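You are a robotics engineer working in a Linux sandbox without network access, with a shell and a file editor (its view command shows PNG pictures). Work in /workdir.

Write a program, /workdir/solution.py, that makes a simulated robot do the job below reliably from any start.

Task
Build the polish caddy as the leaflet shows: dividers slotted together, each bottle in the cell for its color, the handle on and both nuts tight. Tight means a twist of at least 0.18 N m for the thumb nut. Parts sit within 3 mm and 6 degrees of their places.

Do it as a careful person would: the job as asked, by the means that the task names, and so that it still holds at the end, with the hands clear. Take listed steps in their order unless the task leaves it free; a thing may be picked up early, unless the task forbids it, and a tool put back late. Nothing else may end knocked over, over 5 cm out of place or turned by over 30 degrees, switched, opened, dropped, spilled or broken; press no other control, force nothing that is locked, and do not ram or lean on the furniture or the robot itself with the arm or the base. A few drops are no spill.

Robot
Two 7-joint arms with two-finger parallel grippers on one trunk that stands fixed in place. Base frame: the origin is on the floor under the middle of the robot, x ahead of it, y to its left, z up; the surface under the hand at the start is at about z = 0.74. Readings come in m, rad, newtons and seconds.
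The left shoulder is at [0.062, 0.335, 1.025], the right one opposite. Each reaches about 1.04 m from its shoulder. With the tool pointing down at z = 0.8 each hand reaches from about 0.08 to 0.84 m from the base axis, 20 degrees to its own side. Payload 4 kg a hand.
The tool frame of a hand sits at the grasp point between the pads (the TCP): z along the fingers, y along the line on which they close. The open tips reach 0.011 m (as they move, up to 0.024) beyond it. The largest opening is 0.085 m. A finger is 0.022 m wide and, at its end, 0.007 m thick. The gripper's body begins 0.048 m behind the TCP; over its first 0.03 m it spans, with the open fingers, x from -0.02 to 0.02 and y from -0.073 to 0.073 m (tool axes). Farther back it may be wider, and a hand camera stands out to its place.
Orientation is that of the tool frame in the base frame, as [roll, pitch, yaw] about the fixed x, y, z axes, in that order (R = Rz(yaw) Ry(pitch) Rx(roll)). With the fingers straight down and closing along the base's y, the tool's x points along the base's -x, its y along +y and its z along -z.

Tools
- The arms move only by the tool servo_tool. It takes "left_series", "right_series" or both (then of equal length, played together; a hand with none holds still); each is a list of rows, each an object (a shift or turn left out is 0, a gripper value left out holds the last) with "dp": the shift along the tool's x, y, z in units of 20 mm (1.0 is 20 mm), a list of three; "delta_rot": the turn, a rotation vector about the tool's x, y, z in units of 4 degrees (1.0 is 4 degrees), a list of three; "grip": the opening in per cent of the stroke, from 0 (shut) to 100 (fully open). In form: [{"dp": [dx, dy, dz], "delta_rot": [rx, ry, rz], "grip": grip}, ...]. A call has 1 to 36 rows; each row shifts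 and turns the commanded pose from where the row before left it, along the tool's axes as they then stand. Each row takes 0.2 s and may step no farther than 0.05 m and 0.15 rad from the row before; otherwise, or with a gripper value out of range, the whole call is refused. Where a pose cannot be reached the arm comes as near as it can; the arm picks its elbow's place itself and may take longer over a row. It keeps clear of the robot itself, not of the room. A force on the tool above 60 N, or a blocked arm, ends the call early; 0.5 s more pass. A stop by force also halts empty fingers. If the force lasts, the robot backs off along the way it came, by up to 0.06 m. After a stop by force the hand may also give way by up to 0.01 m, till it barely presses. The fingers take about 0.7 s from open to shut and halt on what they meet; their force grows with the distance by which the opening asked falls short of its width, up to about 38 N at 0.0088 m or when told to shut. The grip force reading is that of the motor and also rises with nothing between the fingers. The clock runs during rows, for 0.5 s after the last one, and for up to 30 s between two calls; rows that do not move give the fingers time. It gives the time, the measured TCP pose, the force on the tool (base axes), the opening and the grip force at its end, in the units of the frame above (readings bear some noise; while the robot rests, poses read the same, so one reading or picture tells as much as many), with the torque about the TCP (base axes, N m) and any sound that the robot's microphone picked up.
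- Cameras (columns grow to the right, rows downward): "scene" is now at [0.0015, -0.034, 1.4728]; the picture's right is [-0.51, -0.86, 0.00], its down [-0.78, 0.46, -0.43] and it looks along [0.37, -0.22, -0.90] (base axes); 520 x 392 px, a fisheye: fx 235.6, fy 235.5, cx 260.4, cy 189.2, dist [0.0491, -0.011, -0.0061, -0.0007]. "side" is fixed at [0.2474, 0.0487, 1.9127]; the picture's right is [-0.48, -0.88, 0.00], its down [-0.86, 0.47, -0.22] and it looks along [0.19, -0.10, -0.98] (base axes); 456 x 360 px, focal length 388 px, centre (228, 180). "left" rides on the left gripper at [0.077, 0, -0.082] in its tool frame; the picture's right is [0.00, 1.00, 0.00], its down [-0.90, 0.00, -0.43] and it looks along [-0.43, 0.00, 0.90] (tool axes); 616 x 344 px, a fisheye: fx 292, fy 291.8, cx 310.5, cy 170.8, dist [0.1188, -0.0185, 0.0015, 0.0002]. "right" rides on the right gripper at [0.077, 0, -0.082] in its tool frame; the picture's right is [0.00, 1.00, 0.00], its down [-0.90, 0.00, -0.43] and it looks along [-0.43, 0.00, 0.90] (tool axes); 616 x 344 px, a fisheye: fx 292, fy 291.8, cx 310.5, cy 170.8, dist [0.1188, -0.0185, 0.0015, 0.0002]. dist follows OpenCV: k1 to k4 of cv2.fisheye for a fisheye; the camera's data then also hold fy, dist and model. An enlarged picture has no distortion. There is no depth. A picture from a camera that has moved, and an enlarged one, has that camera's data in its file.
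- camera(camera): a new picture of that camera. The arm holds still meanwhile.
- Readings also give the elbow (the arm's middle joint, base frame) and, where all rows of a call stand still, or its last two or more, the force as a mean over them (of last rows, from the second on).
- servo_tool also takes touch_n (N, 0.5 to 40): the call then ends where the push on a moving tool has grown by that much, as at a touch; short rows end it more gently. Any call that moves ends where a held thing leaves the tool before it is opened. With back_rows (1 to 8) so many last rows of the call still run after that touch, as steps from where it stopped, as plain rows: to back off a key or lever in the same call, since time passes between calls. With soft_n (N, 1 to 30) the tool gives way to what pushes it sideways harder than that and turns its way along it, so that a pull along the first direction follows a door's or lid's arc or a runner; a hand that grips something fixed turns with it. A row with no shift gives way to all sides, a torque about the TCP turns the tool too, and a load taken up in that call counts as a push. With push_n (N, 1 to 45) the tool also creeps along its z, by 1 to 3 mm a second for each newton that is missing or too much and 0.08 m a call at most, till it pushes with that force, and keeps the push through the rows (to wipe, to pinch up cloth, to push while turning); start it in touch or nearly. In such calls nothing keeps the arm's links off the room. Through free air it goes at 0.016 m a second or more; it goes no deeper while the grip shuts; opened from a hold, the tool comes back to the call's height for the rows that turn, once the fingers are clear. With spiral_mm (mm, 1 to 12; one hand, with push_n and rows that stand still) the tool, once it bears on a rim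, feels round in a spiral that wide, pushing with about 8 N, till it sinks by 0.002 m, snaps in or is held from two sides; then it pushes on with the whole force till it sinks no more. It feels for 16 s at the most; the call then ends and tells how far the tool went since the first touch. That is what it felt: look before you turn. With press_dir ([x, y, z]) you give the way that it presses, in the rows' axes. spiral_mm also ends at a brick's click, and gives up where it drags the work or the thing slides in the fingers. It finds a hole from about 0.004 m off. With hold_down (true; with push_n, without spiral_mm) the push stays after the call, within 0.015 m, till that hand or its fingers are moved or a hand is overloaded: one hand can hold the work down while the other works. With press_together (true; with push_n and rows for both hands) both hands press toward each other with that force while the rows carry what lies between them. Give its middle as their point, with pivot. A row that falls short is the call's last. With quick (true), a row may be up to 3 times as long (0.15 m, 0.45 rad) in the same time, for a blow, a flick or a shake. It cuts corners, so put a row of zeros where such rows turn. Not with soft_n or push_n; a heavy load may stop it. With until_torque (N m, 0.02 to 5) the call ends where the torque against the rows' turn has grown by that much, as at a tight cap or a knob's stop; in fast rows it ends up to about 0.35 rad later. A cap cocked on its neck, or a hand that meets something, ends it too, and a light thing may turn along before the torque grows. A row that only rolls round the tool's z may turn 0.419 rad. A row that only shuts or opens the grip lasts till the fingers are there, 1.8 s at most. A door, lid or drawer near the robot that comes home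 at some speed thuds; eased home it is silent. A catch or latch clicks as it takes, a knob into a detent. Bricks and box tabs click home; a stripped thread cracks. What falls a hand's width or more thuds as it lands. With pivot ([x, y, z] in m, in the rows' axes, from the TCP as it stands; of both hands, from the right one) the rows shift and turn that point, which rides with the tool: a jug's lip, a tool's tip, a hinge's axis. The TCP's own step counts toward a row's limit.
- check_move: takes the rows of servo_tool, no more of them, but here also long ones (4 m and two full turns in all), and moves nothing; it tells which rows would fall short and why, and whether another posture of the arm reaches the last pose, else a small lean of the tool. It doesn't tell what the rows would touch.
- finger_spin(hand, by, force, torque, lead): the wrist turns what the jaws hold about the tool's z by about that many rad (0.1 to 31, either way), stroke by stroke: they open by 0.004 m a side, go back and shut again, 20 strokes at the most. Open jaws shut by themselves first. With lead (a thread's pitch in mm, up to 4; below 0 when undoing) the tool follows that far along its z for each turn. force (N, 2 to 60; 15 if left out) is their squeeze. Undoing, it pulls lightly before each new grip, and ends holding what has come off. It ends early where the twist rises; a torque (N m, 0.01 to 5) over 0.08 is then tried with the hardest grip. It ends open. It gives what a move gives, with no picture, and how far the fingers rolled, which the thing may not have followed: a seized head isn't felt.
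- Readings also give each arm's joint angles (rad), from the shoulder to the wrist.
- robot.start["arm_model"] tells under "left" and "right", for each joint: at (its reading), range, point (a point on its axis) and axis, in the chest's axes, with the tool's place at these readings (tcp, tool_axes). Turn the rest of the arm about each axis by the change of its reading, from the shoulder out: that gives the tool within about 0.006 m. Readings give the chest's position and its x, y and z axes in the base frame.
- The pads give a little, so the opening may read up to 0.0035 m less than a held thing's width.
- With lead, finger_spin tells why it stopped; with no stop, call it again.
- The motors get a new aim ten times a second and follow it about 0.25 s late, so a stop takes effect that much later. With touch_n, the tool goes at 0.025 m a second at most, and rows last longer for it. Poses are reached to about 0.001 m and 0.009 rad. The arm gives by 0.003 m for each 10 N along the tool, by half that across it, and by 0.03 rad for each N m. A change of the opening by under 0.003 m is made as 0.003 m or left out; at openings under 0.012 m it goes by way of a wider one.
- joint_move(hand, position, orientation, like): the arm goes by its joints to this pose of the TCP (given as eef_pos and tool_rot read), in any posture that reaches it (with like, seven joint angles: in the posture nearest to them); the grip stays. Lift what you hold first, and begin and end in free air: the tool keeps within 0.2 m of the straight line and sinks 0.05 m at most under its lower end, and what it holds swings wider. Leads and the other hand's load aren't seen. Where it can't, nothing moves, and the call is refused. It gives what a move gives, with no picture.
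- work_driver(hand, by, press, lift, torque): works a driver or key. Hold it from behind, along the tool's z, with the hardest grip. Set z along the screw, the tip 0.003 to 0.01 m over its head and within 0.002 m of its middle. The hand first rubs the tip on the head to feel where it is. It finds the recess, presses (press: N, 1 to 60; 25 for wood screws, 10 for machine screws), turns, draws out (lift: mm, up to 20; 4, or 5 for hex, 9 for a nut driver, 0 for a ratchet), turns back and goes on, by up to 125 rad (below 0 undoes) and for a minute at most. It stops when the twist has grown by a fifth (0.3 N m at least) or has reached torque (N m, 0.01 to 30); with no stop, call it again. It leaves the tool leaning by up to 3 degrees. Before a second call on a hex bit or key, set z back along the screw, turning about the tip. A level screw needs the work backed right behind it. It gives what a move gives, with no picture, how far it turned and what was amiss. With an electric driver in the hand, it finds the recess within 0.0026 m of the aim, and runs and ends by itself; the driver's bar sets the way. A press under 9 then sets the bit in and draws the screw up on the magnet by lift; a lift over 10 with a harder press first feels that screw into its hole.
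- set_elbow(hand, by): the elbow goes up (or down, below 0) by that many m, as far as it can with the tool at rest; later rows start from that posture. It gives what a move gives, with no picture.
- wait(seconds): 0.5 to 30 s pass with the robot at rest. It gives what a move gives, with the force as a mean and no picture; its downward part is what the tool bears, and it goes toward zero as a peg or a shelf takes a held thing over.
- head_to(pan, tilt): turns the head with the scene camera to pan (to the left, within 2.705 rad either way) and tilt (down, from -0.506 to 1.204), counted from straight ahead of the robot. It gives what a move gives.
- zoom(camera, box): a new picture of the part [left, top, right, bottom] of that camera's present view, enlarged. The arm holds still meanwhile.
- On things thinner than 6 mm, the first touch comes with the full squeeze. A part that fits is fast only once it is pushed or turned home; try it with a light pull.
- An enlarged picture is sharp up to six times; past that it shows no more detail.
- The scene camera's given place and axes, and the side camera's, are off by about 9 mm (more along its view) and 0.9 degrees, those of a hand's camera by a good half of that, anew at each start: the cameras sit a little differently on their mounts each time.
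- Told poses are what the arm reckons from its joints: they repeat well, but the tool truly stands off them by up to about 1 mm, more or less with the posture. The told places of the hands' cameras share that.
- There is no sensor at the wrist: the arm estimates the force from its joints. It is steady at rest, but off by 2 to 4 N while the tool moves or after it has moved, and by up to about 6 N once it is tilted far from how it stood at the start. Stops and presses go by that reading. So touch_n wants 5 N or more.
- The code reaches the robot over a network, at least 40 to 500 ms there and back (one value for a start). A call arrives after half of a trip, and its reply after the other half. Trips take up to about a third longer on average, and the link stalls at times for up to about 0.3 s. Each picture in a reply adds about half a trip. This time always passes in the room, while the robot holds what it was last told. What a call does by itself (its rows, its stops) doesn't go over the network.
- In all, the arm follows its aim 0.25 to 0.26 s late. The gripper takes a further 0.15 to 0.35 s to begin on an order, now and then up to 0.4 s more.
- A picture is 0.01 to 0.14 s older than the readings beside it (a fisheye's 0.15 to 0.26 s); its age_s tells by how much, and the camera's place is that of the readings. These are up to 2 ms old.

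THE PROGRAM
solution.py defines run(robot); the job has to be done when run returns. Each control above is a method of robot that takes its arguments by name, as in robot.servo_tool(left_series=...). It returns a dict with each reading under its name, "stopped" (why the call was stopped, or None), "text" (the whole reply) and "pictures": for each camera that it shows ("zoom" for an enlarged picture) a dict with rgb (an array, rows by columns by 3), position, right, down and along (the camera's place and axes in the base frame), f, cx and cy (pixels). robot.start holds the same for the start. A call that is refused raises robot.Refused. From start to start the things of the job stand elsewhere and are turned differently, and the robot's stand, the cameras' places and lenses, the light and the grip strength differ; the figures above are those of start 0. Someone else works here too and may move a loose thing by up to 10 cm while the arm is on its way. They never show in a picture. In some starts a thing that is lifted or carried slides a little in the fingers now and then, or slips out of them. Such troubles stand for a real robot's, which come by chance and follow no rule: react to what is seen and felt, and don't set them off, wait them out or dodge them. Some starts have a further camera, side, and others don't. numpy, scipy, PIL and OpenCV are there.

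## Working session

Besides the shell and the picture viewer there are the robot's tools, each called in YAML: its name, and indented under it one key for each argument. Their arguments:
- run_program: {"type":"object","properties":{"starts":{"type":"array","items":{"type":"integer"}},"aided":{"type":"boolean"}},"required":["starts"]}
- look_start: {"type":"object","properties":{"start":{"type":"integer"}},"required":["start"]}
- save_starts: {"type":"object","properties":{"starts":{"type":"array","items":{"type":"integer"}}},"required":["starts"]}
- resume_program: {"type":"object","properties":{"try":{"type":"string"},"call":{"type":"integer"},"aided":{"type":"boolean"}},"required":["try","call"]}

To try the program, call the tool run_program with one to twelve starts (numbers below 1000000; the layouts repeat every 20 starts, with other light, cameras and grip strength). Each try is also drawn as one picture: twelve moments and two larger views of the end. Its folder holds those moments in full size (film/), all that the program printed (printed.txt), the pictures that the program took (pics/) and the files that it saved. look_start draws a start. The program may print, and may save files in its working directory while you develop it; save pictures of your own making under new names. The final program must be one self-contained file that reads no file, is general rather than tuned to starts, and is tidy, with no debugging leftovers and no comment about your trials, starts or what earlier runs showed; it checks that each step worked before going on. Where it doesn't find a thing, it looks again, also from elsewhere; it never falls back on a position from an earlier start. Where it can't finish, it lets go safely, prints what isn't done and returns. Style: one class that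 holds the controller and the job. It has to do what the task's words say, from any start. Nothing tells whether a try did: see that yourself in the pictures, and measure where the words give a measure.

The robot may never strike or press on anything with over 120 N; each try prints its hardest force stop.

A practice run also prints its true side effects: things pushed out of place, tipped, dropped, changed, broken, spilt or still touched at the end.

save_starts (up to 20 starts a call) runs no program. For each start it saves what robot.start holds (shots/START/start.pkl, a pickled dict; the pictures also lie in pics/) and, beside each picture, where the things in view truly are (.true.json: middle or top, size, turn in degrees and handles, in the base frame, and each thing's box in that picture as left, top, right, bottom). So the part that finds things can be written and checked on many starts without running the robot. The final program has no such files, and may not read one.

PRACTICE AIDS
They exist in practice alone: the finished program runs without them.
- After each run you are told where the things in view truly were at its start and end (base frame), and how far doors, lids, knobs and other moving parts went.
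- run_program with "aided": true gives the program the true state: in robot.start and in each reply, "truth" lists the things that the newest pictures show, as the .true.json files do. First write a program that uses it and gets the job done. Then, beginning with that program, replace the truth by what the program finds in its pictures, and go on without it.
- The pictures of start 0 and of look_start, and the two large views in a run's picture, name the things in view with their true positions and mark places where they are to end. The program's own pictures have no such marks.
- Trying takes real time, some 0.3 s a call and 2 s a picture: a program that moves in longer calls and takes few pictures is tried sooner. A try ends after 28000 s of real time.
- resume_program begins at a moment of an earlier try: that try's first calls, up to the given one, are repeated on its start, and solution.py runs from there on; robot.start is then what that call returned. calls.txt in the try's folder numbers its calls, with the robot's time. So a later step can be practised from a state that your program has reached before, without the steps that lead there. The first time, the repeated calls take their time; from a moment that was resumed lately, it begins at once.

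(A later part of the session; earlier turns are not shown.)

View /tmp/a.png

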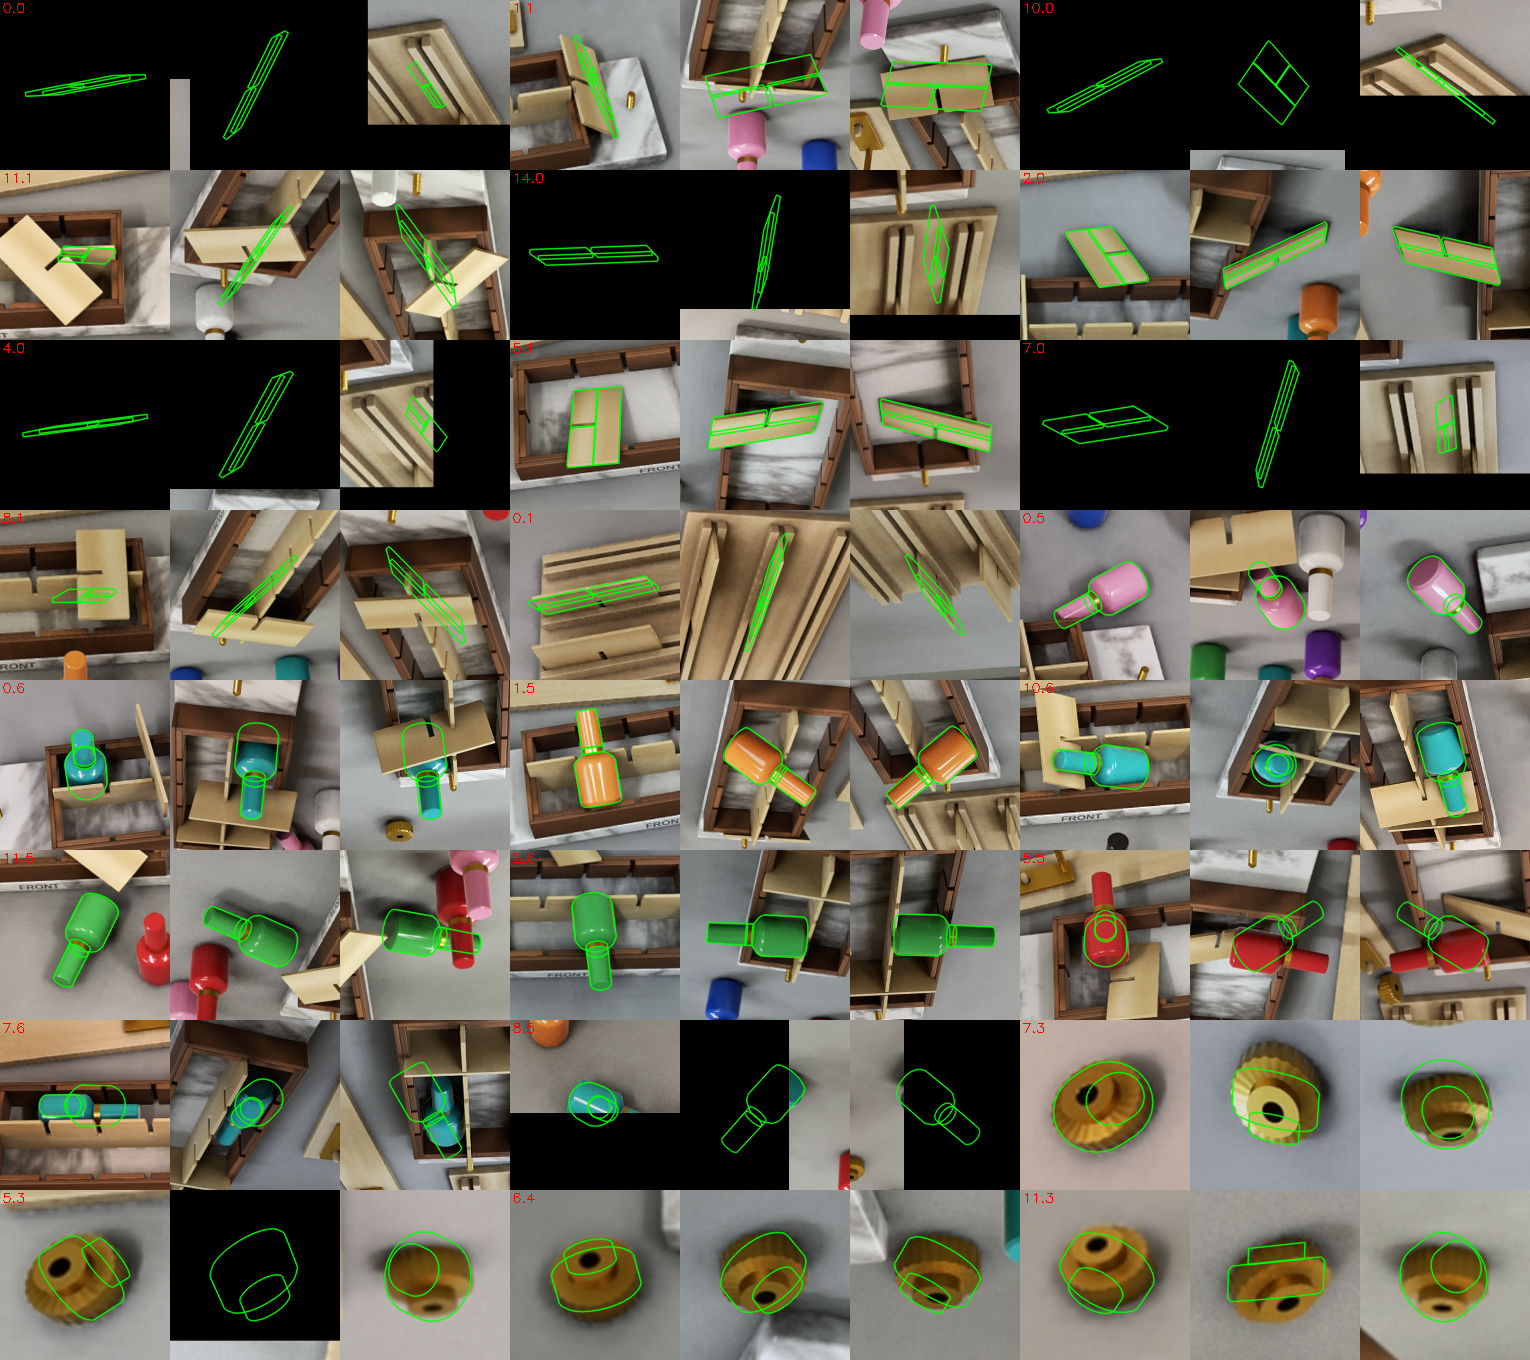

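```bash
cd /workdir; wc -l src/*.py dev.py; cat mk.sh; cat src/a_head.py src/b_parts.py
```

```text
  187 src/a_head.py
  131 src/b_parts.py
  182 src/c_move.py
  172 src/d_fit.py
  142 src/e_find.py
  128 src/f_survey.py
   59 src/g_plan.py
  254 src/h_job.py
    4 src/z_run.py
  106 dev.py
 1365 total
#!/bin/bash
cd /workdir
if [ "$1" = final ]; then cat src/[a-z]_*.py > solution.py; else cat src/[a-y]_*.py dev.py $1 > solution.py; fi
python3 -m pyflakes solution.py 2>/dev/null; python3 -c "import solution"; wc -l solution.py
"""Builds the polish caddy: dividers, bottles by colour, handle, two thumb nuts.

Every part is known as a few convex pieces. A part is located by fitting the outline of these
pieces to enlarged pictures; a held part is fitted together with the base that takes it, and the
hand is corrected until the two line up. Lengths are in metres, poses are 4 x 4 matrices.
"""
from functools import lru_cache, partial
from itertools import cycle, takewhile
from types import SimpleNamespace as Record

import cv2
import numpy as np
from scipy.ndimage import gaussian_filter1d
from scipy.optimize import linear_sum_assignment
from scipy.spatial import ConvexHull
from scipy.spatial.transform import Rotation

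MM, DEG = 1e-3, np.pi / 180
HANDS = ("left", "right")
TABLE = 0.74
UPPER_ARM, FOREARM, WRIST, STROKE = 0.4208, 0.3144, 0.3095, 0.085
TINT = np.array([[1, -0.5, 0.08], [0, 1, 0.08], [-1, -0.5, 0.08]])
COLOURS = {  # as they look on a table of 140 grey
    "table": (140, 140, 140), "marble": (190, 190, 195), "paper": (195, 195, 195), "robot": (30, 30, 30),
    "walnut": (100, 66, 50), "groove": (30, 22, 18), "wood": (162, 141, 106), "brass": (125, 90, 26),
    "pink": (181, 118, 153), "purple": (74, 35, 116), "blue": (35, 62, 151), "white": (197, 196, 203),
    "black": (19, 18, 18), "red": (137, 30, 31), "orange": (178, 97, 45), "yellow": (193, 174, 67),
    "green": (52, 128, 59), "teal": (38, 135, 141)}
MAP_X, MAP_Y = np.arange(0, 1.2, MM), np.arange(-1, 0.9, MM)
CELL = 4 * MM
GRID_X, GRID_Y = np.arange(0.14, 0.98, CELL), np.arange(-0.85, 0.7, CELL)
THREAD = 1 * MM  # per turn
TIGHT = 0.2  # N m
AIMS = ((0, 0), (-0.8, 0), (0.6, 0), (-0.4, 0.6), (-0.4, -0.6), (-1.4, 0))  # of one try after another, in clearances
MARGINS = (1, 3, 5, 8, 12)  # mm of room round the hand
BACK_ROW = ("pink", "purple", "blue", "white", "black")  # from the left, as seen from the base's FRONT print
FRONT_ROW = ("red", "orange", "yellow", "green", "teal")


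def pose(position=(0, 0, 0), turn=(0, 0, 0)):
    """A pose from a position and a rotation vector or matrix."""
    matrix = np.eye(4)
    matrix[:3, :3] = turn if np.ndim(turn) == 2 else Rotation.from_rotvec(turn).as_matrix()
    matrix[:3, 3] = position
    return matrix


def place(frame, points):
    return np.asarray(points, float) @ frame[:3, :3].T + frame[:3, 3]


def between(first, second):
    """Shift and rotation vector that lead from one pose to another, in the first one's axes."""
    step = np.linalg.inv(first) @ second
    return np.r_[step[:3, 3], Rotation.from_matrix(step[:3, :3]).as_rotvec()]


def wrap(angle, period=2 * np.pi):
    return (angle + period / 2) % period - period / 2


def bearing(vector):
    return np.arctan2(vector[1], vector[0])


def piece(stuff, points):
    """A convex piece of one material."""
    points = np.asarray(points, float)
    planes = np.unique(np.round(ConvexHull(points).equations, 6), axis=0)
    return Record(stuff=stuff, points=points, planes=planes)


def block(stuff, xs, ys, zs, bevel=0.0):
    """A box with bevelled edges, from its ranges in mm."""
    ends = np.sort([xs, ys, zs], axis=1)
    inset = [bevel * (1 - np.eye(3)[k]) for k in range(3 if bevel else 1)]
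    corners = [ends[[0, 1, 2], side] + (1 - 2 * np.array(side)) * cut
               for side in np.ndindex(2, 2, 2) for cut in inset]
    return piece(stuff, np.array(corners) * MM)


def lathe(stuff, profile, start=(0, 0, 0), axis=(0, 0, 1), sides=28):
    """A turned piece, from (radius, distance along the axis) pairs in mm."""
    axis = np.array(axis) / np.linalg.norm(axis)
    across = np.linalg.svd(axis[None])[2][1:]
    angles = np.arange(sides) * 2 * np.pi / sides
    ring = np.c_[np.cos(angles), np.sin(angles)] @ across
    return piece(stuff, np.vstack([start + radius * ring + along * axis for radius, along in profile]) * MM)


def rod(stuff, radius, start, end, sides=16):
    axis = np.subtract(end, start)
    return lathe(stuff, [(radius, 0), (radius, np.linalg.norm(axis))], start, axis, sides)


def stance(position, heading, lean=(0, 0, 0)):
    """A tool pose: fingers down and the camera side at a heading, then leaned by a rotation vector."""
    return pose(position, (Rotation.from_rotvec(lean) * Rotation.from_euler("xz", (np.pi, heading))).as_matrix())


def attitude(tool):
    """Heading and lean of a tool pose."""
    axis = np.array([tool[1, 2], -tool[0, 2], 0])
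    lean = axis / max(np.linalg.norm(axis), 1e-9) * np.arctan2(np.linalg.norm(axis), -tool[2, 2])
    return bearing(Rotation.from_rotvec(-lean).apply(tool[:3, 0])), lean


def camera_pose(picture):
    axes = np.column_stack([picture[key] for key in ("right", "down", "along")])
    return pose(picture["position"], Rotation.from_matrix(axes).as_matrix())


def relief(things, xs, ys):
    """The height of the things' tops above the table, over a grid."""
    heights = np.zeros((len(xs), len(ys)), np.float32)
    for thing in things:
        for part in thing.pieces:
            points, (a, b, c, d) = place(thing.pose, part.points), (part.planes @ np.linalg.inv(thing.pose)).T
            i, j = (slice(*np.searchsorted(line, (ends.min(), ends.max()))) for line, ends in zip((xs, ys), points.T))
            c = np.where(np.abs(c) < 1e-9, 1e-9, c)
            cut = -(a * xs[i, None, None] + b * ys[j, None] + d) / c
            top, bottom = np.where(c > 0, cut, np.inf).min(2), np.where(c > 0, -np.inf, cut).max(2)
            heights[i, j] = np.maximum(heights[i, j], np.where(top > bottom, top - TABLE, 0))
    return heights


def widen(image, cells):
    return cv2.dilate(image, cv2.getStructuringElement(cv2.MORPH_ELLIPSE, (2 * cells + 1,) * 2))


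def moved(pieces, frame):
    return [Record(stuff=part.stuff, points=place(frame, part.points), planes=part.planes @ np.linalg.inv(frame))
            for part in pieces]


def play(shift, turn):
    """How far a pose may be off along (mm) and about (degrees) its own axes."""
    return np.r_[np.broadcast_to(shift, 3) * MM, np.broadcast_to(turn, 3) * DEG]


def cloud(pieces, spacing):
    """Points on the surfaces of the pieces."""
    clouds = []
    for part in pieces:
        lines = [np.linspace(ends.min(), ends.max(), int(np.ptp(ends) / spacing) + 2) for ends in part.points.T]
        grid = np.stack(np.meshgrid(*lines), 3).reshape(-1, 3)
        depth = (grid @ part.planes[:, :3].T + part.planes[:, 3]).max(1)
        clouds.append(grid[(depth < 0.3 * MM) & (depth > -0.7 * spacing)])
    return np.vstack(clouds)


def samples(pieces, count, height=np.inf):
    """For each main material of the pieces, so many points on it, up to a height."""
    clouds = {stuff: cloud([part for part in pieces if part.stuff == stuff], CELL) for stuff in sorted({part.stuff for part in pieces})}
    clouds = {stuff: points[points[:, 2] < height] for stuff, points in clouds.items()}
    return {stuff: np.random.default_rng(0).permutation(points)[:count] for stuff, points in clouds.items()
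            if len(points) > 0.15 * sum(map(len, clouds.values()))}


def lifted(frame, height):
    return pose((0, 0, height)) @ frame


def spins(count, span=2 * np.pi, first=0.0):
    """Poses turned about z in even steps."""
    return [pose(turn=(0, 0, first + span * k / count)) for k in range(count)]


def climb(score, frame, size):
    """Slides and turns a pose on the table while its score rises."""
    best = score(frame)
    for step in np.repeat([16 * MM, 8 * MM, 4 * MM], 6):
        for x, y, turn in np.vstack([np.eye(3), -np.eye(3)]) * (step, step, step / max(size, 0.1)):
            trial = pose(frame[:3, 3] + (x, y, 0), pose(turn=(0, 0, turn))[:3, :3] @ frame[:3, :3])
            if (value := score(trial)) > best:
                best, frame = value, trial
    return frame


def corners(pieces):
    points = np.vstack([part.points for part in pieces])
    return points[ConvexHull(points).vertices]


def flat(frame, height=TABLE):
    """This pose, set level at a height."""
    return pose((*frame[:2, 3], height), (0, 0, bearing(frame[:3, 0])))


def base_pieces():
    """Marble plate with its walnut frame and two studs; x runs along it, the front is at -y."""
    pieces = [block("marble", (-168, 168), (-47.5, 47.5), (0, 14), 0.5)]
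    for side in (-1, 1):
        pieces.append(block("walnut", (-107.5, 107.5), (43.5 * side, 47.5 * side), (14, 38), 0.4))
        pieces.append(block("walnut", (103.5 * side, 107.5 * side), (-43.5, 43.5), (14, 38), 0.4))
        for ends in ((-103.5, -62), (-58, -22), (-18, 18), (22, 58), (62, 103.5)):
            pieces.append(block("walnut", ends, (38.7 * side, 43.5 * side), (14, 38), 0.4))
        for ends in ((-38.5, -2), (2, 38.5)):
            pieces.append(block("walnut", (98.6 * side, 103.5 * side), ends, (14, 38), 0.4))
        pieces += [block("groove", (x - 2, x + 2), (43.3 * side, 43.5 * side), (14, 37)) for x in (-60, -20, 20, 60)]
        pieces.append(block("groove", (103.3 * side, 103.5 * side), (-2, 2), (14, 37)))
        pieces.append(lathe("brass", [(2.9, 14), (2.9, 30), (1.9, 31)], (150 * side, 0, 0)))
    return pieces


def leaflet_pieces():
    """A sheet that leans back toward +y."""
    corners = [(x, y + back, z) for x in (-210, 210) for y, z in ((0, 2), (151, 264)) for back in (0, 2)]
    return [piece("paper", np.array(corners) * MM)]


def rack_pieces():
    rails = [block("wood", (-105, 105), (row + 2 * side, row + 8 * side), (8, 20), 0.4)
             for row in (-50, 0, 50) for side in (-1, 1)]
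    return [block("wood", (-110, 110), (-70, 70), (0, 8), 0.4)] + rails


def strip_pieces():
    pegs = [rod("wood", 3, (x, 0, 8), (x, 0, 20)) for x in (-150, 150)]
    return [block("wood", (-170, 170), (-25, 25), (0, 8), 0.4)] + pegs


def long_divider_pieces():
    pieces = [block("wood", (-103, 103), (-1.5, 1.5), (0, 19))]
    for left, right in ((-103, -62), (-58, -22), (-18, 18), (22, 58), (62, 103)):
        corners = [(left, 19), (right, 19), (left, 35.5), (right, 35.5),
                   (left + 1.8 * (left > -100), 38), (right - 1.8 * (right < 100), 38)]
        pieces.append(piece("wood", [np.array([x, y, z]) * MM for x, z in corners for y in (-1.5, 1.5)]))
    return pieces


def short_divider_pieces():
    legs = [block("wood", (2 * side, 43 * side), (-1.5, 1.5), (0, 19)) for side in (-1, 1)]
    return legs + [block("wood", (-43, 43), (-1.5, 1.5), (19, 38))]


def bottle_pieces(colour):
    return [lathe(colour, [(13.5, 0), (15.8, 1.2), (16.5, 3.5), (16.5, 34), (14.5, 38), (8.6, 42)]),
            lathe("brass", [(8.6, 42), (8.6, 47)]), lathe(colour, [(8.6, 47), (8, 76), (7, 77)])]


def handle_pieces():
    pieces = [lathe("walnut", [(7, -50), (8.9, -48), (8.9, 48), (7, 50)], (0, 0, 125), (1, 0, 0))]
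    bend = [(96 + 20 * np.cos(a), 105 + 20 * np.sin(a)) for a in np.linspace(0, np.pi / 2, 4)]
    line = np.array([(x, 0, z) for x, z in [(116, 4)] + bend + [(50, 125)]])
    for side in (-1, 1):
        pieces.append(block("brass", (110.3 * side, 163.5 * side), (-10.9, 10.9), (0, 4), 0.3))
        pieces += [rod("brass", 2.8, a * (side, 1, 1), b * (side, 1, 1)) for a, b in zip(line, line[1:])]
    return pieces


def nut_pieces():
    return [lathe("brass", [(7.8, 0), (7.8, 5)]), lathe("brass", [(12.3, 5), (13.3, 6), (13.3, 15), (12.3, 16)])]


def gripper_pieces(width):
    """The hand in its tool frame, at this opening."""
    gap = width / 2 / MM
    tip = np.sqrt(57 ** 2 - (gap - 5.5) ** 2) - 32.5
    pieces = [block("robot", (-20, 20), (-73, 73), (-90, -48)), block("robot", (-36, 36), (-38, 38), (-140, -80)),
              block("robot", (-58, 97), (-17, 17), (-124, -85)), block("robot", (-46, 46), (-46, 46), (-300, -140))]
    for side in (-1, 1):
        for half, thick, span in ((11.5, 7.5, (tip - 6, tip)), (11.5, 14, (tip - 38, tip - 6)), (20, 38, (-48, tip - 36))):
            pieces.append(block("robot", (-half, half), (gap * side, (gap + thick) * side), span))
    return pieces


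@lru_cache(maxsize=None)
def hand_cloud(width):
    return np.vstack([cloud([part], max(3 * MM, np.ptp(part.points, axis=0).max() / 18)) for part in gripper_pieces(width)])


def grasp(point, pad, pitch=0, roll=0):
    """The tool's pose in a part's frame: the pads, this far (mm) beyond the TCP, meet a point of the part."""
    lean = pose(turn=(roll * DEG, 0, 0)) @ pose(turn=(0, pitch * DEG, 0))
    return stance(np.multiply(point, MM), 0) @ lean @ pose((0, 0, -pad * MM))


def make_thing(name, pieces, postures, **more):
    """Something that stands on the table in one of these postures, lies there fallen, or sits on another thing, at an offset."""
    return Record(**{**dict(name=name, pieces=pieces, postures=postures, fallen=[], pose=None, on=None, offset=None), **more})


def make_parts(rack, strip):
    """The parts in the leaflet's order.

    goal: the part's pose on the base. depth: how far it slides in. landing: how far above it comes to rest.
    width and opening: of the fingers when they hold it and when they come for it.
    give: how far it may shift and turn in them. clearance: how closely it has to be lined up.
    """
    def part(name, kind, pieces, goal, turn=0.0, landing=0.0, sweep=(pose(),), **more):
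        return make_thing(name, pieces, [pose()], kind=kind, goal=pose(np.multiply(goal, MM), (0, 0, turn)), landing=landing,
                          sweep=sweep, missed=False, threaded=False, done=False, **more)

    pitches = range(-40, 41, 10)
    divider = dict(on=rack, symmetries=spins(2), depth=24 * MM, width=3 * MM, opening=24 * MM,
                   give=play((5, 0.7, 3), (1, 8, 0.5)), clearance=0.5 * MM)
    parts = [part("long divider", "divider", long_divider_pieces(), (0, 0, 14), **divider, offset=pose((0, 0.05, 0.008)),
                  grasps=[grasp((40, 0, 29), 14, pitch) for pitch in pitches])]
    parts += [part(f"short divider {k + 1}", "divider", short_divider_pieces(), (40 * k - 60, 0, 14), np.pi / 2, **divider,
                   offset=pose((0.058 * (-1) ** k, -0.05 * (k // 2), 0.008)),
                   grasps=[grasp((along, 0, 29), 14, pitch) for along in (-19, 19) for pitch in pitches])
              for k in range(4)]
    parts += [part(f"{colour} bottle", "bottle", bottle_pieces(colour), (40 * k - 80, y, 14),
                   symmetries=spins(24), depth=38 * MM, width=16.6 * MM, opening=50 * MM,
                   give=play((5, 0.7, 5), (3, 5, 0.5)), clearance=2 * MM,
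                   fallen=[turn @ pose((0, 0.025, 0.0165), (np.pi / 2, 0, 0)) for turn in spins(24)],
                   grasps=[grasp((0, 0, 64), 13, pitch) for pitch in (-30, -15, 0, 10, 20, 30, 40, 50)])
              for row, y in ((BACK_ROW, 20), (FRONT_ROW, -20)) for k, colour in enumerate(row)]
    parts.append(part("handle", "handle", handle_pieces(), (0, 0, 14), on=strip, offset=pose((0, 0, 0.008)),
                      symmetries=spins(2), depth=17 * MM, width=17.6 * MM, opening=50 * MM,
                      give=play((5, 0.7, 5), (3, 3, 0.5)), clearance=0.8 * MM,
                      grasps=[grasp((0, 0, 125), 8, pitch, roll) for pitch in (-20, 0, 20) for roll in (-20, 0, 20)]))
    parts += [part(f"nut {k + 1}", "nut", nut_pieces(), (x, 0, 18), sweep=spins(3, 75 * DEG, -25 * DEG),
                   symmetries=spins(36), depth=13 * MM, landing=6.5 * MM, width=26.2 * MM, opening=55 * MM,
                   give=play((4, 0.7, 0.5), 0.5), clearance=1.2 * MM, grasps=[grasp((0, 0, 11.5), 18, -15)])
              for k, x in enumerate((150, -150))]
    return parts
```

```bash
cd /workdir; cat src/c_move.py src/d_fit.py
```

```text
class CaddyBuilder:
    def __init__(self, robot):
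        self.robot, self.state = robot, robot.start
        self.base = make_thing("base", base_pieces(), spins(30, np.pi))
        self.rack = make_thing("rack", rack_pieces(), spins(30, np.pi, -np.pi))
        self.strip = make_thing("handle's stand", strip_pieces(), spins(45, np.pi))
        self.leaflet = make_thing("leaflet", leaflet_pieces(), spins(24, 120 * DEG, -150 * DEG))
        self.parts = make_parts(self.rack, self.strip)
        self.things, self.held, self.settled = {}, {}, True
        self.lenses = dict(robot.start["pictures"])
        self.mounts = {hand: np.linalg.inv(self.tool(hand)) @ camera_pose(self.lenses[hand]) for hand in HANDS}
        self.mounts["scene"] = pose()
        self.shoulders, self.senses = {}, {}
        for hand in HANDS:
            arm = robot.start["arm_model"][hand]
            self.shoulders[hand] = np.add(arm["point"][1], robot.start["chest position"])
            self.senses[hand] = -np.sign(np.dot(arm["axis"][6], arm["tool_axes"][2]))

    # ---- Moving the arms ----

    def call(self, control, **arguments):
        reply = getattr(self.robot, control)(**arguments)
        self.settled = control in ("wait", "zoom", "camera")
        if "left_eef_pos" in reply:
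            self.state = reply
            for hand, grip in list(self.held.items()):
                grip.part.pose = self.tool(hand) @ grip.hold
                if not self.feels(hand, grip.part):
                    self.lose(hand)
        return reply

    def tool(self, hand):
        return pose(self.state[hand + "_eef_pos"], Rotation.from_euler("xyz", self.state[hand + "_tool_rot"]).as_matrix())

    def outward(self, hand, tool):
        """From the shoulder to the wrist."""
        return place(tool, (0, 0, -WRIST)) - self.shoulders[hand]

    def twist(self, hand, tool):
        """Roughly the angle of the last joint at this pose."""
        return wrap(attitude(tool)[0] - bearing(self.outward(hand, tool)))

    def reaches(self, hand, tool):
        span = self.outward(hand, tool)
        length = np.linalg.norm(span)
        if not 0.26 < length < UPPER_ARM + FOREARM - 0.018:
            return False
        slope = np.arcsin(span[2] / length) - np.arccos((length ** 2 + FOREARM ** 2 - UPPER_ARM ** 2) / (2 * length * FOREARM))
        forearm = np.r_[np.cos(slope) * span[:2] / np.hypot(*span[:2]), np.sin(slope)]
        return forearm @ tool[:3, 2] > np.cos(108 * DEG)

    def within_reach(self, hand, tool):
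        """This pose, drawn toward the shoulder as far as needed."""
        for _ in range(50):
            if self.reaches(hand, tool):
                break
            span = self.outward(hand, tool) * (1, 1, 0)
            tool = pose(span * (-0.01 if np.linalg.norm(span) > 0.3 else 0.01) / np.linalg.norm(span)) @ tool
        return tool

    def follow(self, hand, poses, stride=0.045, origin=None, **options):
        """Leads the tool straight from pose to pose; tells whether nothing stopped it.

        The way counts from where the tool is, or from the pose last asked of it, so that a tool held fast builds up no strain.
        """
        marks = [self.tool(hand) if origin is None else origin]
        for goal in poses:
            start, step = marks[-1], between(marks[-1], goal)
            count = int(max(np.linalg.norm(step[:3]) / stride, np.linalg.norm(step[3:]) / 0.145)) + 1
            marks += [start @ pose(*np.split(step * k / count, 2)) for k in range(1, count + 1)]
        steps = [between(a, b) for a, b in zip(marks, marks[1:])]
        rows = [{"dp": (step[:3] / 0.02).tolist(), "delta_rot": (step[3:] / (4 * DEG)).tolist()} for step in steps]
        for first in range(0, len(rows), 36):
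            if self.call("servo_tool", **{hand + "_series": rows[first:first + 36]}, **options)["stopped"]:
                return False
        return True

    def move(self, hand, goal, stride=0.03, **options):
        return self.follow(hand, [goal], stride, **options)

    def swing(self, hand, goal):
        """Poses from here to the goal: the wrist goes round the shoulder, and the last joint stays in its range."""
        def polar(tool):
            span = self.outward(hand, tool)
            return np.r_[np.hypot(*span[:2]), bearing(span), span[2], self.twist(hand, tool), attitude(tool)[1]]

        start, end = polar(self.tool(hand)), polar(goal)
        joint = self.senses[hand] * self.state[hand + "_joint angles"][6]
        start[3] = joint + wrap(start[3] - joint)
        change = end - start
        way = np.linalg.norm(change[:3] * (1, max(start[0], end[0]), 1))
        count = int(max(way / 0.04, (abs(change[1] + change[3]) + np.linalg.norm(change[4:])) / 0.135)) + 2
        return [stance(self.shoulders[hand] + (radius * np.cos(side), radius * np.sin(side), height), side + twist, lean)
                @ pose((0, 0, WRIST)) for radius, side, height, twist, *lean in np.linspace(start, end, count)]

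    def grip(self, hand, width):
        """Drives the fingers to an opening and gives the one that they reach."""
        rows = [{"grip": float(np.clip(width / STROKE * 100, 0, 100))}]
        return self.call("servo_tool", **{hand + "_series": rows})[hand + "_width"]

    def vantage(self, hand, point, side, tilt, distance):
        """The tool pose from which the hand's camera looks at a point, from a side (a bearing) and tilted off the vertical."""
        toward = np.array([np.cos(side) * np.sin(tilt), np.sin(side) * np.sin(tilt), np.cos(tilt)])
        squint = np.arccos(self.mounts[hand][2, 2])
        tool = stance((0, 0, 0), side, (tilt - squint) * np.array([-np.sin(side), np.cos(side), 0]))
        return self.within_reach(hand, pose(point + distance * toward - place(tool, self.mounts[hand][:3, 3])) @ tool)

    def rest_pose(self, hand):
        """Beside the work, with the camera on the middle of the table."""
        middle = np.array([0.5, -0.05, TABLE])
        away = np.array([0.38, 0.6 if hand == "left" else -0.62, 1.15]) - middle
        return self.vantage(hand, middle, bearing(away), np.arccos(away[2] / np.linalg.norm(away)), np.linalg.norm(away))

    def terrain(self, without, margins):
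        """Height maps in mm of everything but one thing, grown by each of these margins."""
        heights = relief([thing for thing in self.things.values() if thing is not without], MAP_X, MAP_Y) / MM
        return [widen(np.uint8(np.minimum(heights + (heights > 0) * margin / 2, 255)), margin) for margin in margins]

    @staticmethod
    def headroom(heights, points):
        """How far the lowest of these points stays above a height map."""
        cells = np.clip((points[:, :2] - (MAP_X[0], MAP_Y[0])) / MM, 0, np.subtract(heights.shape, 1)).astype(int)
        return (points[:, 2] - TABLE - heights[cells[:, 0], cells[:, 1]] * MM).min()

    def skyline(self, without=None):
        """A height map to stay above when under way: over any bottle, and over the handle until that is found."""
        return np.maximum(self.terrain(without, [25])[0], 80 if self.strip.name in self.things else 150)

    def travel(self, hand, goal):
        """Straight up, over everything in the way and straight down to the goal; tells whether the hand got there."""
        grip = self.held.get(hand)
        points = hand_cloud(round(self.state[hand + "_width"], 3))
        if grip:
            points = np.vstack([points, place(grip.hold, cloud(grip.part.pieces, 4 * MM))])
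        heights, path = self.skyline(grip and grip.part), self.swing(hand, goal)
        level = max(tool[2, 3] - self.headroom(heights, place(tool, points)) for tool in path) + 8 * MM
        path = [self.within_reach(hand, lifted(tool, max(level - tool[2, 3], 0))) for tool in path]
        return ((level < self.tool(hand)[2, 3] or self.move(hand, path[0])) and self.follow(hand, path[1:])
                and (level < goal[2, 3] or self.move(hand, goal)) and self.is_at(hand, goal))

    def is_at(self, hand, goal):
        return (np.abs(between(self.tool(hand), goal)) < play(12, 4)).all()

    def rest(self, hand):
        """Takes a hand out of the way, with its elbow up and, if empty, its fingers out of its camera's sight."""
        goal = self.rest_pose(hand)
        for _ in range(2):
            if not self.is_at(hand, goal):
                self.travel(hand, goal)
        if abs(self.state[hand + "_joint angles"][2]) > 40 * DEG and self.tool(hand)[2, 3] > goal[2, 3] - 0.05:
            side = bearing(self.outward(hand, goal)) * (1 if hand == "right" else -1)
            self.call("joint_move", hand=hand, position=goal[:3, 3].tolist(),
                      orientation=Rotation.from_matrix(goal[:3, :3]).as_euler("xyz").tolist(),
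                      like=[side, 0.4, 0, 1.3, 0, 1.3, self.senses[hand] * self.twist(hand, goal)])
        if hand not in self.held and self.state[hand + "_width"] < STROKE - 5 * MM:
            self.grip(hand, STROKE)

    # ---- Taking pictures ----

    def camera(self, name):
        return (camera_pose(self.lenses[name]) if name == "scene" else self.tool(name)) @ self.mounts[name]

    def look(self, name, points, margin):
        """An enlarged picture of these points and of this much around them."""
        if not self.settled:
            self.call("wait", seconds=0.5)
        lens = self.lenses[name]
        local = place(np.linalg.inv(self.camera(name)), np.reshape(points, (-1, 3)))
        aside = np.maximum(np.linalg.norm(local[:, :2], axis=1, keepdims=True), 1e-9)
        angle = np.minimum(np.arctan2(aside, local[:, 2:]), 1.3)
        angle *= 1 + (lens.get("dist", 0) * angle ** np.array([2, 4, 6, 8])).sum(1, keepdims=True)
        uv = (lens["cx"], lens["cy"]) + lens["f"] * angle * local[:, :2] / aside
        border, size = lens["f"] * margin / np.linalg.norm(local, axis=1, keepdims=True), np.array(lens["rgb"].shape[1::-1])
        low, high = np.clip([(uv - border).min(0), (uv + border).max(0)], 0, size)
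        span = int(np.clip((high - low).max(), size[0] / 7, size[1]))
        corner = np.clip(np.round((low + high - span) / 2), 0, size - span).astype(int)
        picture = self.call("zoom", camera=name, box=[*corner.tolist(), *(corner + span).tolist()])["pictures"]["zoom"]
        return Record(name=name, rgb=picture["rgb"], f=picture["f"], centre=np.array([picture["cx"], picture["cy"]]),
                      blur=max(1.0, picture["f"] / lens["f"] / 6), pose=self.camera(name), play=play((3, 3, 7), 0.3), weight=1, mount=None, likenesses={},
                      arms=[Record(pose=self.tool(hand), pieces=gripper_pieces(self.state[hand + "_width"])) for hand in HANDS])

    # ---- Fitting models to pictures ----

    @staticmethod
    def pixels(view, points):
        """Picture positions and depths of base-frame points."""
        local = (np.asarray(points) - view.pose[:3, 3]) @ view.pose[:3, :3]
        return view.centre + view.f * local[..., :2] / np.maximum(local[..., 2:], 1e-3), local[..., 2]

    @staticmethod
    def sample(image, uv):
        uv = np.asarray(uv, np.float32)
        return cv2.remap(image, uv[..., 0], uv[..., 1], cv2.INTER_LINEAR, borderMode=cv2.BORDER_REPLICATE)

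    @staticmethod
    def tint(rgb):
        """Two hue measures and a damped brightness; their steps depend little on light and shadow."""
        return np.log(np.maximum(rgb, 0) + 12) @ TINT

    def solids(self, view, things):
        """The pieces of these things that reach into the picture."""
        found, size = [], view.rgb.shape[1::-1]
        for thing in things:
            for part in thing.pieces:
                uv, depth = self.pixels(view, place(thing.pose, part.points))
                low, high = uv.min(0), uv.max(0)
                if depth.max() > 0.01 and (high > 0).all() and (low < size).all():
                    found.append(Record(thing=thing, part=part, uv=uv, depth=depth, low=low, high=high))
        return found

    @staticmethod
    def nearest(view, uv, solids):
        """For each picture point the index of the solid seen there (-1 for the table) and its depth."""
        rays = np.c_[(uv - view.centre) / view.f, np.ones(len(uv))]
        depth = (TABLE - 2 * MM - view.pose[2, 3]) / np.minimum(rays @ view.pose[2, :3], -1e-3)
        index = np.full(len(uv), -1)
        for k, solid in enumerate(solids):
            close = np.flatnonzero(((uv >= solid.low) & (uv <= solid.high)).all(1))
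            if len(close):
                planes = solid.part.planes @ np.linalg.inv(solid.thing.pose) @ view.pose
                slope = rays[close] @ planes[:, :3].T
                cut = -planes[:, 3] / np.where(np.abs(slope) < 1e-9, 1e-9, slope)
                enter = np.where(slope < 0, cut, 0).max(1)
                hit = (enter > 0.01) & (enter < np.minimum(np.where(slope < 0, np.inf, cut).min(1), depth[close]))
                depth[close[hit]], index[close[hit]] = enter[hit], k
        return index, depth

    def outline(self, view, things, scenery, keen):
        """Visible points on the outlines of the things, with normals and the step in tint to expect."""
        solids = self.solids(view, things + scenery + view.arms)
        size, rows = np.array(view.rgb.shape[1::-1]), []
        for k, solid in enumerate(solids):
            owner = [i for i, thing in enumerate(things) if thing is solid.thing]
            if not owner or solid.depth.min() < 0.01:
                continue
            ring = cv2.convexHull(solid.uv.astype(np.float32), returnPoints=False)[:, 0]
            a, b = ring, np.roll(ring, -1)
            sides = solid.uv[b] - solid.uv[a]
            lengths = np.linalg.norm(sides, axis=1) + 1e-9
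            marks = np.r_[0, np.cumsum(lengths)]
            at = np.arange(1, marks[-1], min(4.0, marks[-1] / 24))
            side = np.searchsorted(marks, at, "right") - 1
            share = ((at - marks[side]) / lengths[side])[:, None]
            uv = solid.uv[a[side]] + share * sides[side]
            near, far = (1 - share) / solid.depth[a[side], None], share / solid.depth[b[side], None]
            points = (near * solid.part.points[a[side]] + far * solid.part.points[b[side]]) / (near + far)
            normals = sides[side] @ [[0, -1], [1, 0]] / lengths[side, None]
            row = np.c_[points, uv, normals, np.tile([owner[0], k], (len(at), 1)), 1 / (near + far)]
            rows.append(row[((uv > 4) & (uv < size - 5)).all(1)])
        rows = np.vstack(rows + [np.zeros((0, 10))])
        uv, normals, own = rows[:, 3:5], rows[:, 5:7], rows[:, 8].astype(int)
        index, depth = self.nearest(view, np.vstack([uv + d * normals for d in (-1, 1.5, 4)]), solids)
        inner, outer, beyond = index.reshape(3, -1)
        trust = np.where(depth.reshape(3, -1)[1] - rows[:, 9] < 3 * MM, 0.2, 1.0)  # edges in contact lie in shadow
        stuffs = np.array([solid.part.stuff for solid in solids] + ["table"])
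        tints = self.tint(np.array([COLOURS[stuff] for stuff in stuffs], float))
        step = tints[outer] - tints[own]
        faint = np.linalg.norm(step, axis=1) < 0.06  # like against like: just a step in shading, either way
        apart = np.array([all(solid.thing is not thing for thing in things) for solid in solids] + [True])[outer]
        step[faint] = (0, 0, 0.06)
        keep = (inner == own) & (stuffs[outer] == stuffs[beyond]) & (stuffs[outer] != "robot") & (~faint | apart & keen)
        return Record(points=rows[keep, :3], uv=uv[keep], normals=normals[keep], step=step[keep], faint=faint[keep],
                      owner=rows[keep, 7].astype(int), trust=trust[keep], view=view)

    def profiles(self, edge, things, reach):
        """At each offset along the outline's normals, how well the picture shows the expected step, and how steep it is."""
        view = edge.view
        depth = np.median(self.pixels(view, self.spots(edge, things))[1])
        stride = max(0.5, reach * view.f / depth / 20)
        count = int(max(reach * view.f / depth, 2.5) / stride)
        width = max(view.blur, 0.8 * stride) / stride
        margin = int(3 * width) + 1
        offsets = np.arange(-count - margin, count + margin + 1) * stride
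        image = cv2.GaussianBlur(view.rgb.astype(np.float32), (0, 0), max(0.6, 0.5 * stride))
        colours = self.sample(image, edge.uv[:, None] + edge.normals[:, None] * offsets[:, None])
        wanted = edge.step / (edge.step ** 2).sum(1, keepdims=True)
        level = np.einsum("nsc,nc->ns", self.tint(colours), wanted)
        response = gaussian_filter1d(level, width, axis=1, order=1) * width * np.sqrt(2 * np.pi)
        response[edge.faint] = np.abs(response[edge.faint])
        steepness = np.linalg.norm(gaussian_filter1d(colours, width, axis=1, order=1), axis=2)
        return offsets[margin:-margin], response[:, margin:-margin], steepness[:, margin:-margin]

    @staticmethod
    def spots(edge, things):
        poses = np.array([thing.pose for thing in things])[edge.owner]
        return np.einsum("nij,nj->ni", poses[:, :3, :3], edge.points) + poses[:, :3, 3]

    def slopes(self, edge, things):
        """Outline points in the base frame, their pixels, and how a shift moves those along the normals."""
        view, spots = edge.view, self.spots(edge, things)
        uv, depth = self.pixels(view, spots)
        lean = -(edge.normals * (uv - view.centre)).sum(1)
        return spots, uv, np.c_[edge.normals * view.f, lean] / depth[:, None] @ view.pose[:3, :3].T

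    @staticmethod
    def leverage(frame, spots, slopes):
        """Pixel motion for each of the six small motions of a frame."""
        return np.hstack([slopes @ frame[:3, :3], np.cross(spots - frame[:3, 3], slopes) @ frame[:3, :3]])

    def match(self, edge, things, reach):
        """Sets, for each outline point, the picture edge that it belongs to and that edge's strength."""
        offsets, response, steepness = self.profiles(edge, things, reach)
        peak = (response[:, 1:-1] >= response[:, :-2]) & (response[:, 1:-1] > response[:, 2:])
        merit = peak * np.minimum(response[:, 1:-1], 0.8) * (1 - 0.5 * (offsets[1:-1] / offsets[-1]) ** 2)
        close = np.abs(offsets[1:-1] - offsets[merit.argmax(1) + 1, None]) <= 1.5 * edge.view.blur  # tints draw an edge to its dark side
        best, rows = (steepness[:, 1:-1] * close).argmax(1) + 1, np.arange(len(merit))
        before, top, after = (steepness[rows, best + k] for k in (-1, 0, 1))
        shift = np.clip(0.5 * (before - after) / np.minimum(before - 2 * top + after, -1e-9), -0.5, 0.5)
        edge.target = edge.uv + edge.normals * (offsets[best] + shift * (offsets[1] - offsets[0]))[:, None]
        edge.strength = np.clip(merit.max(1) / 0.3 - 0.3, 0, 1)

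    def fit(self, views, things, scenery, reaches, mounts=(), keen=False):
        """Moves things and views (and camera mounts) within their play until the outlines lie on the pictures' edges.

        Leaves in each thing the number of its outline points in view and the share of them that are matched.
        """
        items = things + views + list(mounts)
        starts = [item.pose.copy() for item in items]
        stiffness = np.concatenate([1 / np.maximum(item.play, 1e-7) ** 2 for item in items])
        own = np.zeros((len(items), 6))
        for reach in reaches:
            edges = [edge for edge in (self.outline(view, things, scenery, keen) for view in views) if len(edge.uv)]
            for edge in edges:
                self.match(edge, things, reach)
            for loosen in (1.0, 0.6, 0.35, 0.35):
                matrix, pull = np.diag(stiffness), -stiffness * own.ravel()
                for edge in edges:
                    spots, uv, slopes = self.slopes(edge, things)
                    scale = np.linalg.norm(slopes, axis=1)
                    edge.miss = ((edge.target - uv) * edge.normals).sum(1)
                    edge.noise = np.hypot(0.5 * edge.view.blur, 0.1 * MM * scale)
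                    spread = np.hypot(edge.noise, 0.4 * loosen * reach * scale)
                    weight = edge.view.weight * edge.trust * edge.strength / (3 * spread) ** 2 / (1 + (edge.miss / spread) ** 2) ** 2
                    jacobian = np.zeros((len(uv), len(items), 6))
                    for k, item in enumerate(items):
                        if k < len(things):
                            jacobian[:, k] = self.leverage(item.pose, spots, slopes) * (edge.owner == k)[:, None]
                        elif item is edge.view or item is edge.view.mount:
                            jacobian[:, k] = -self.leverage(edge.view.pose, spots, slopes)
                    jacobian = jacobian.reshape(len(uv), -1)
                    matrix += jacobian.T @ (jacobian * weight[:, None])
                    pull += jacobian.T @ (edge.miss * weight)
                own += np.linalg.solve(matrix, pull).reshape(-1, 6)
                for item, start, motion in zip(items, starts, own):
                    shared = sum(own[k] for k, other in enumerate(items) if other is getattr(item, "mount", None))
                    item.pose = start @ pose(*np.split(motion + shared, 2))
        for k, thing in enumerate(things):
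            trust = [edge.trust * (edge.owner == k) for edge in edges]
            good = [edge.strength * (np.abs(edge.miss) < 3 * edge.noise) for edge in edges]
            thing.seen = sum(t.sum() for t in trust)
            thing.match = sum(t @ g for t, g in zip(trust, good)) / max(thing.seen, 1)
        return edges
```

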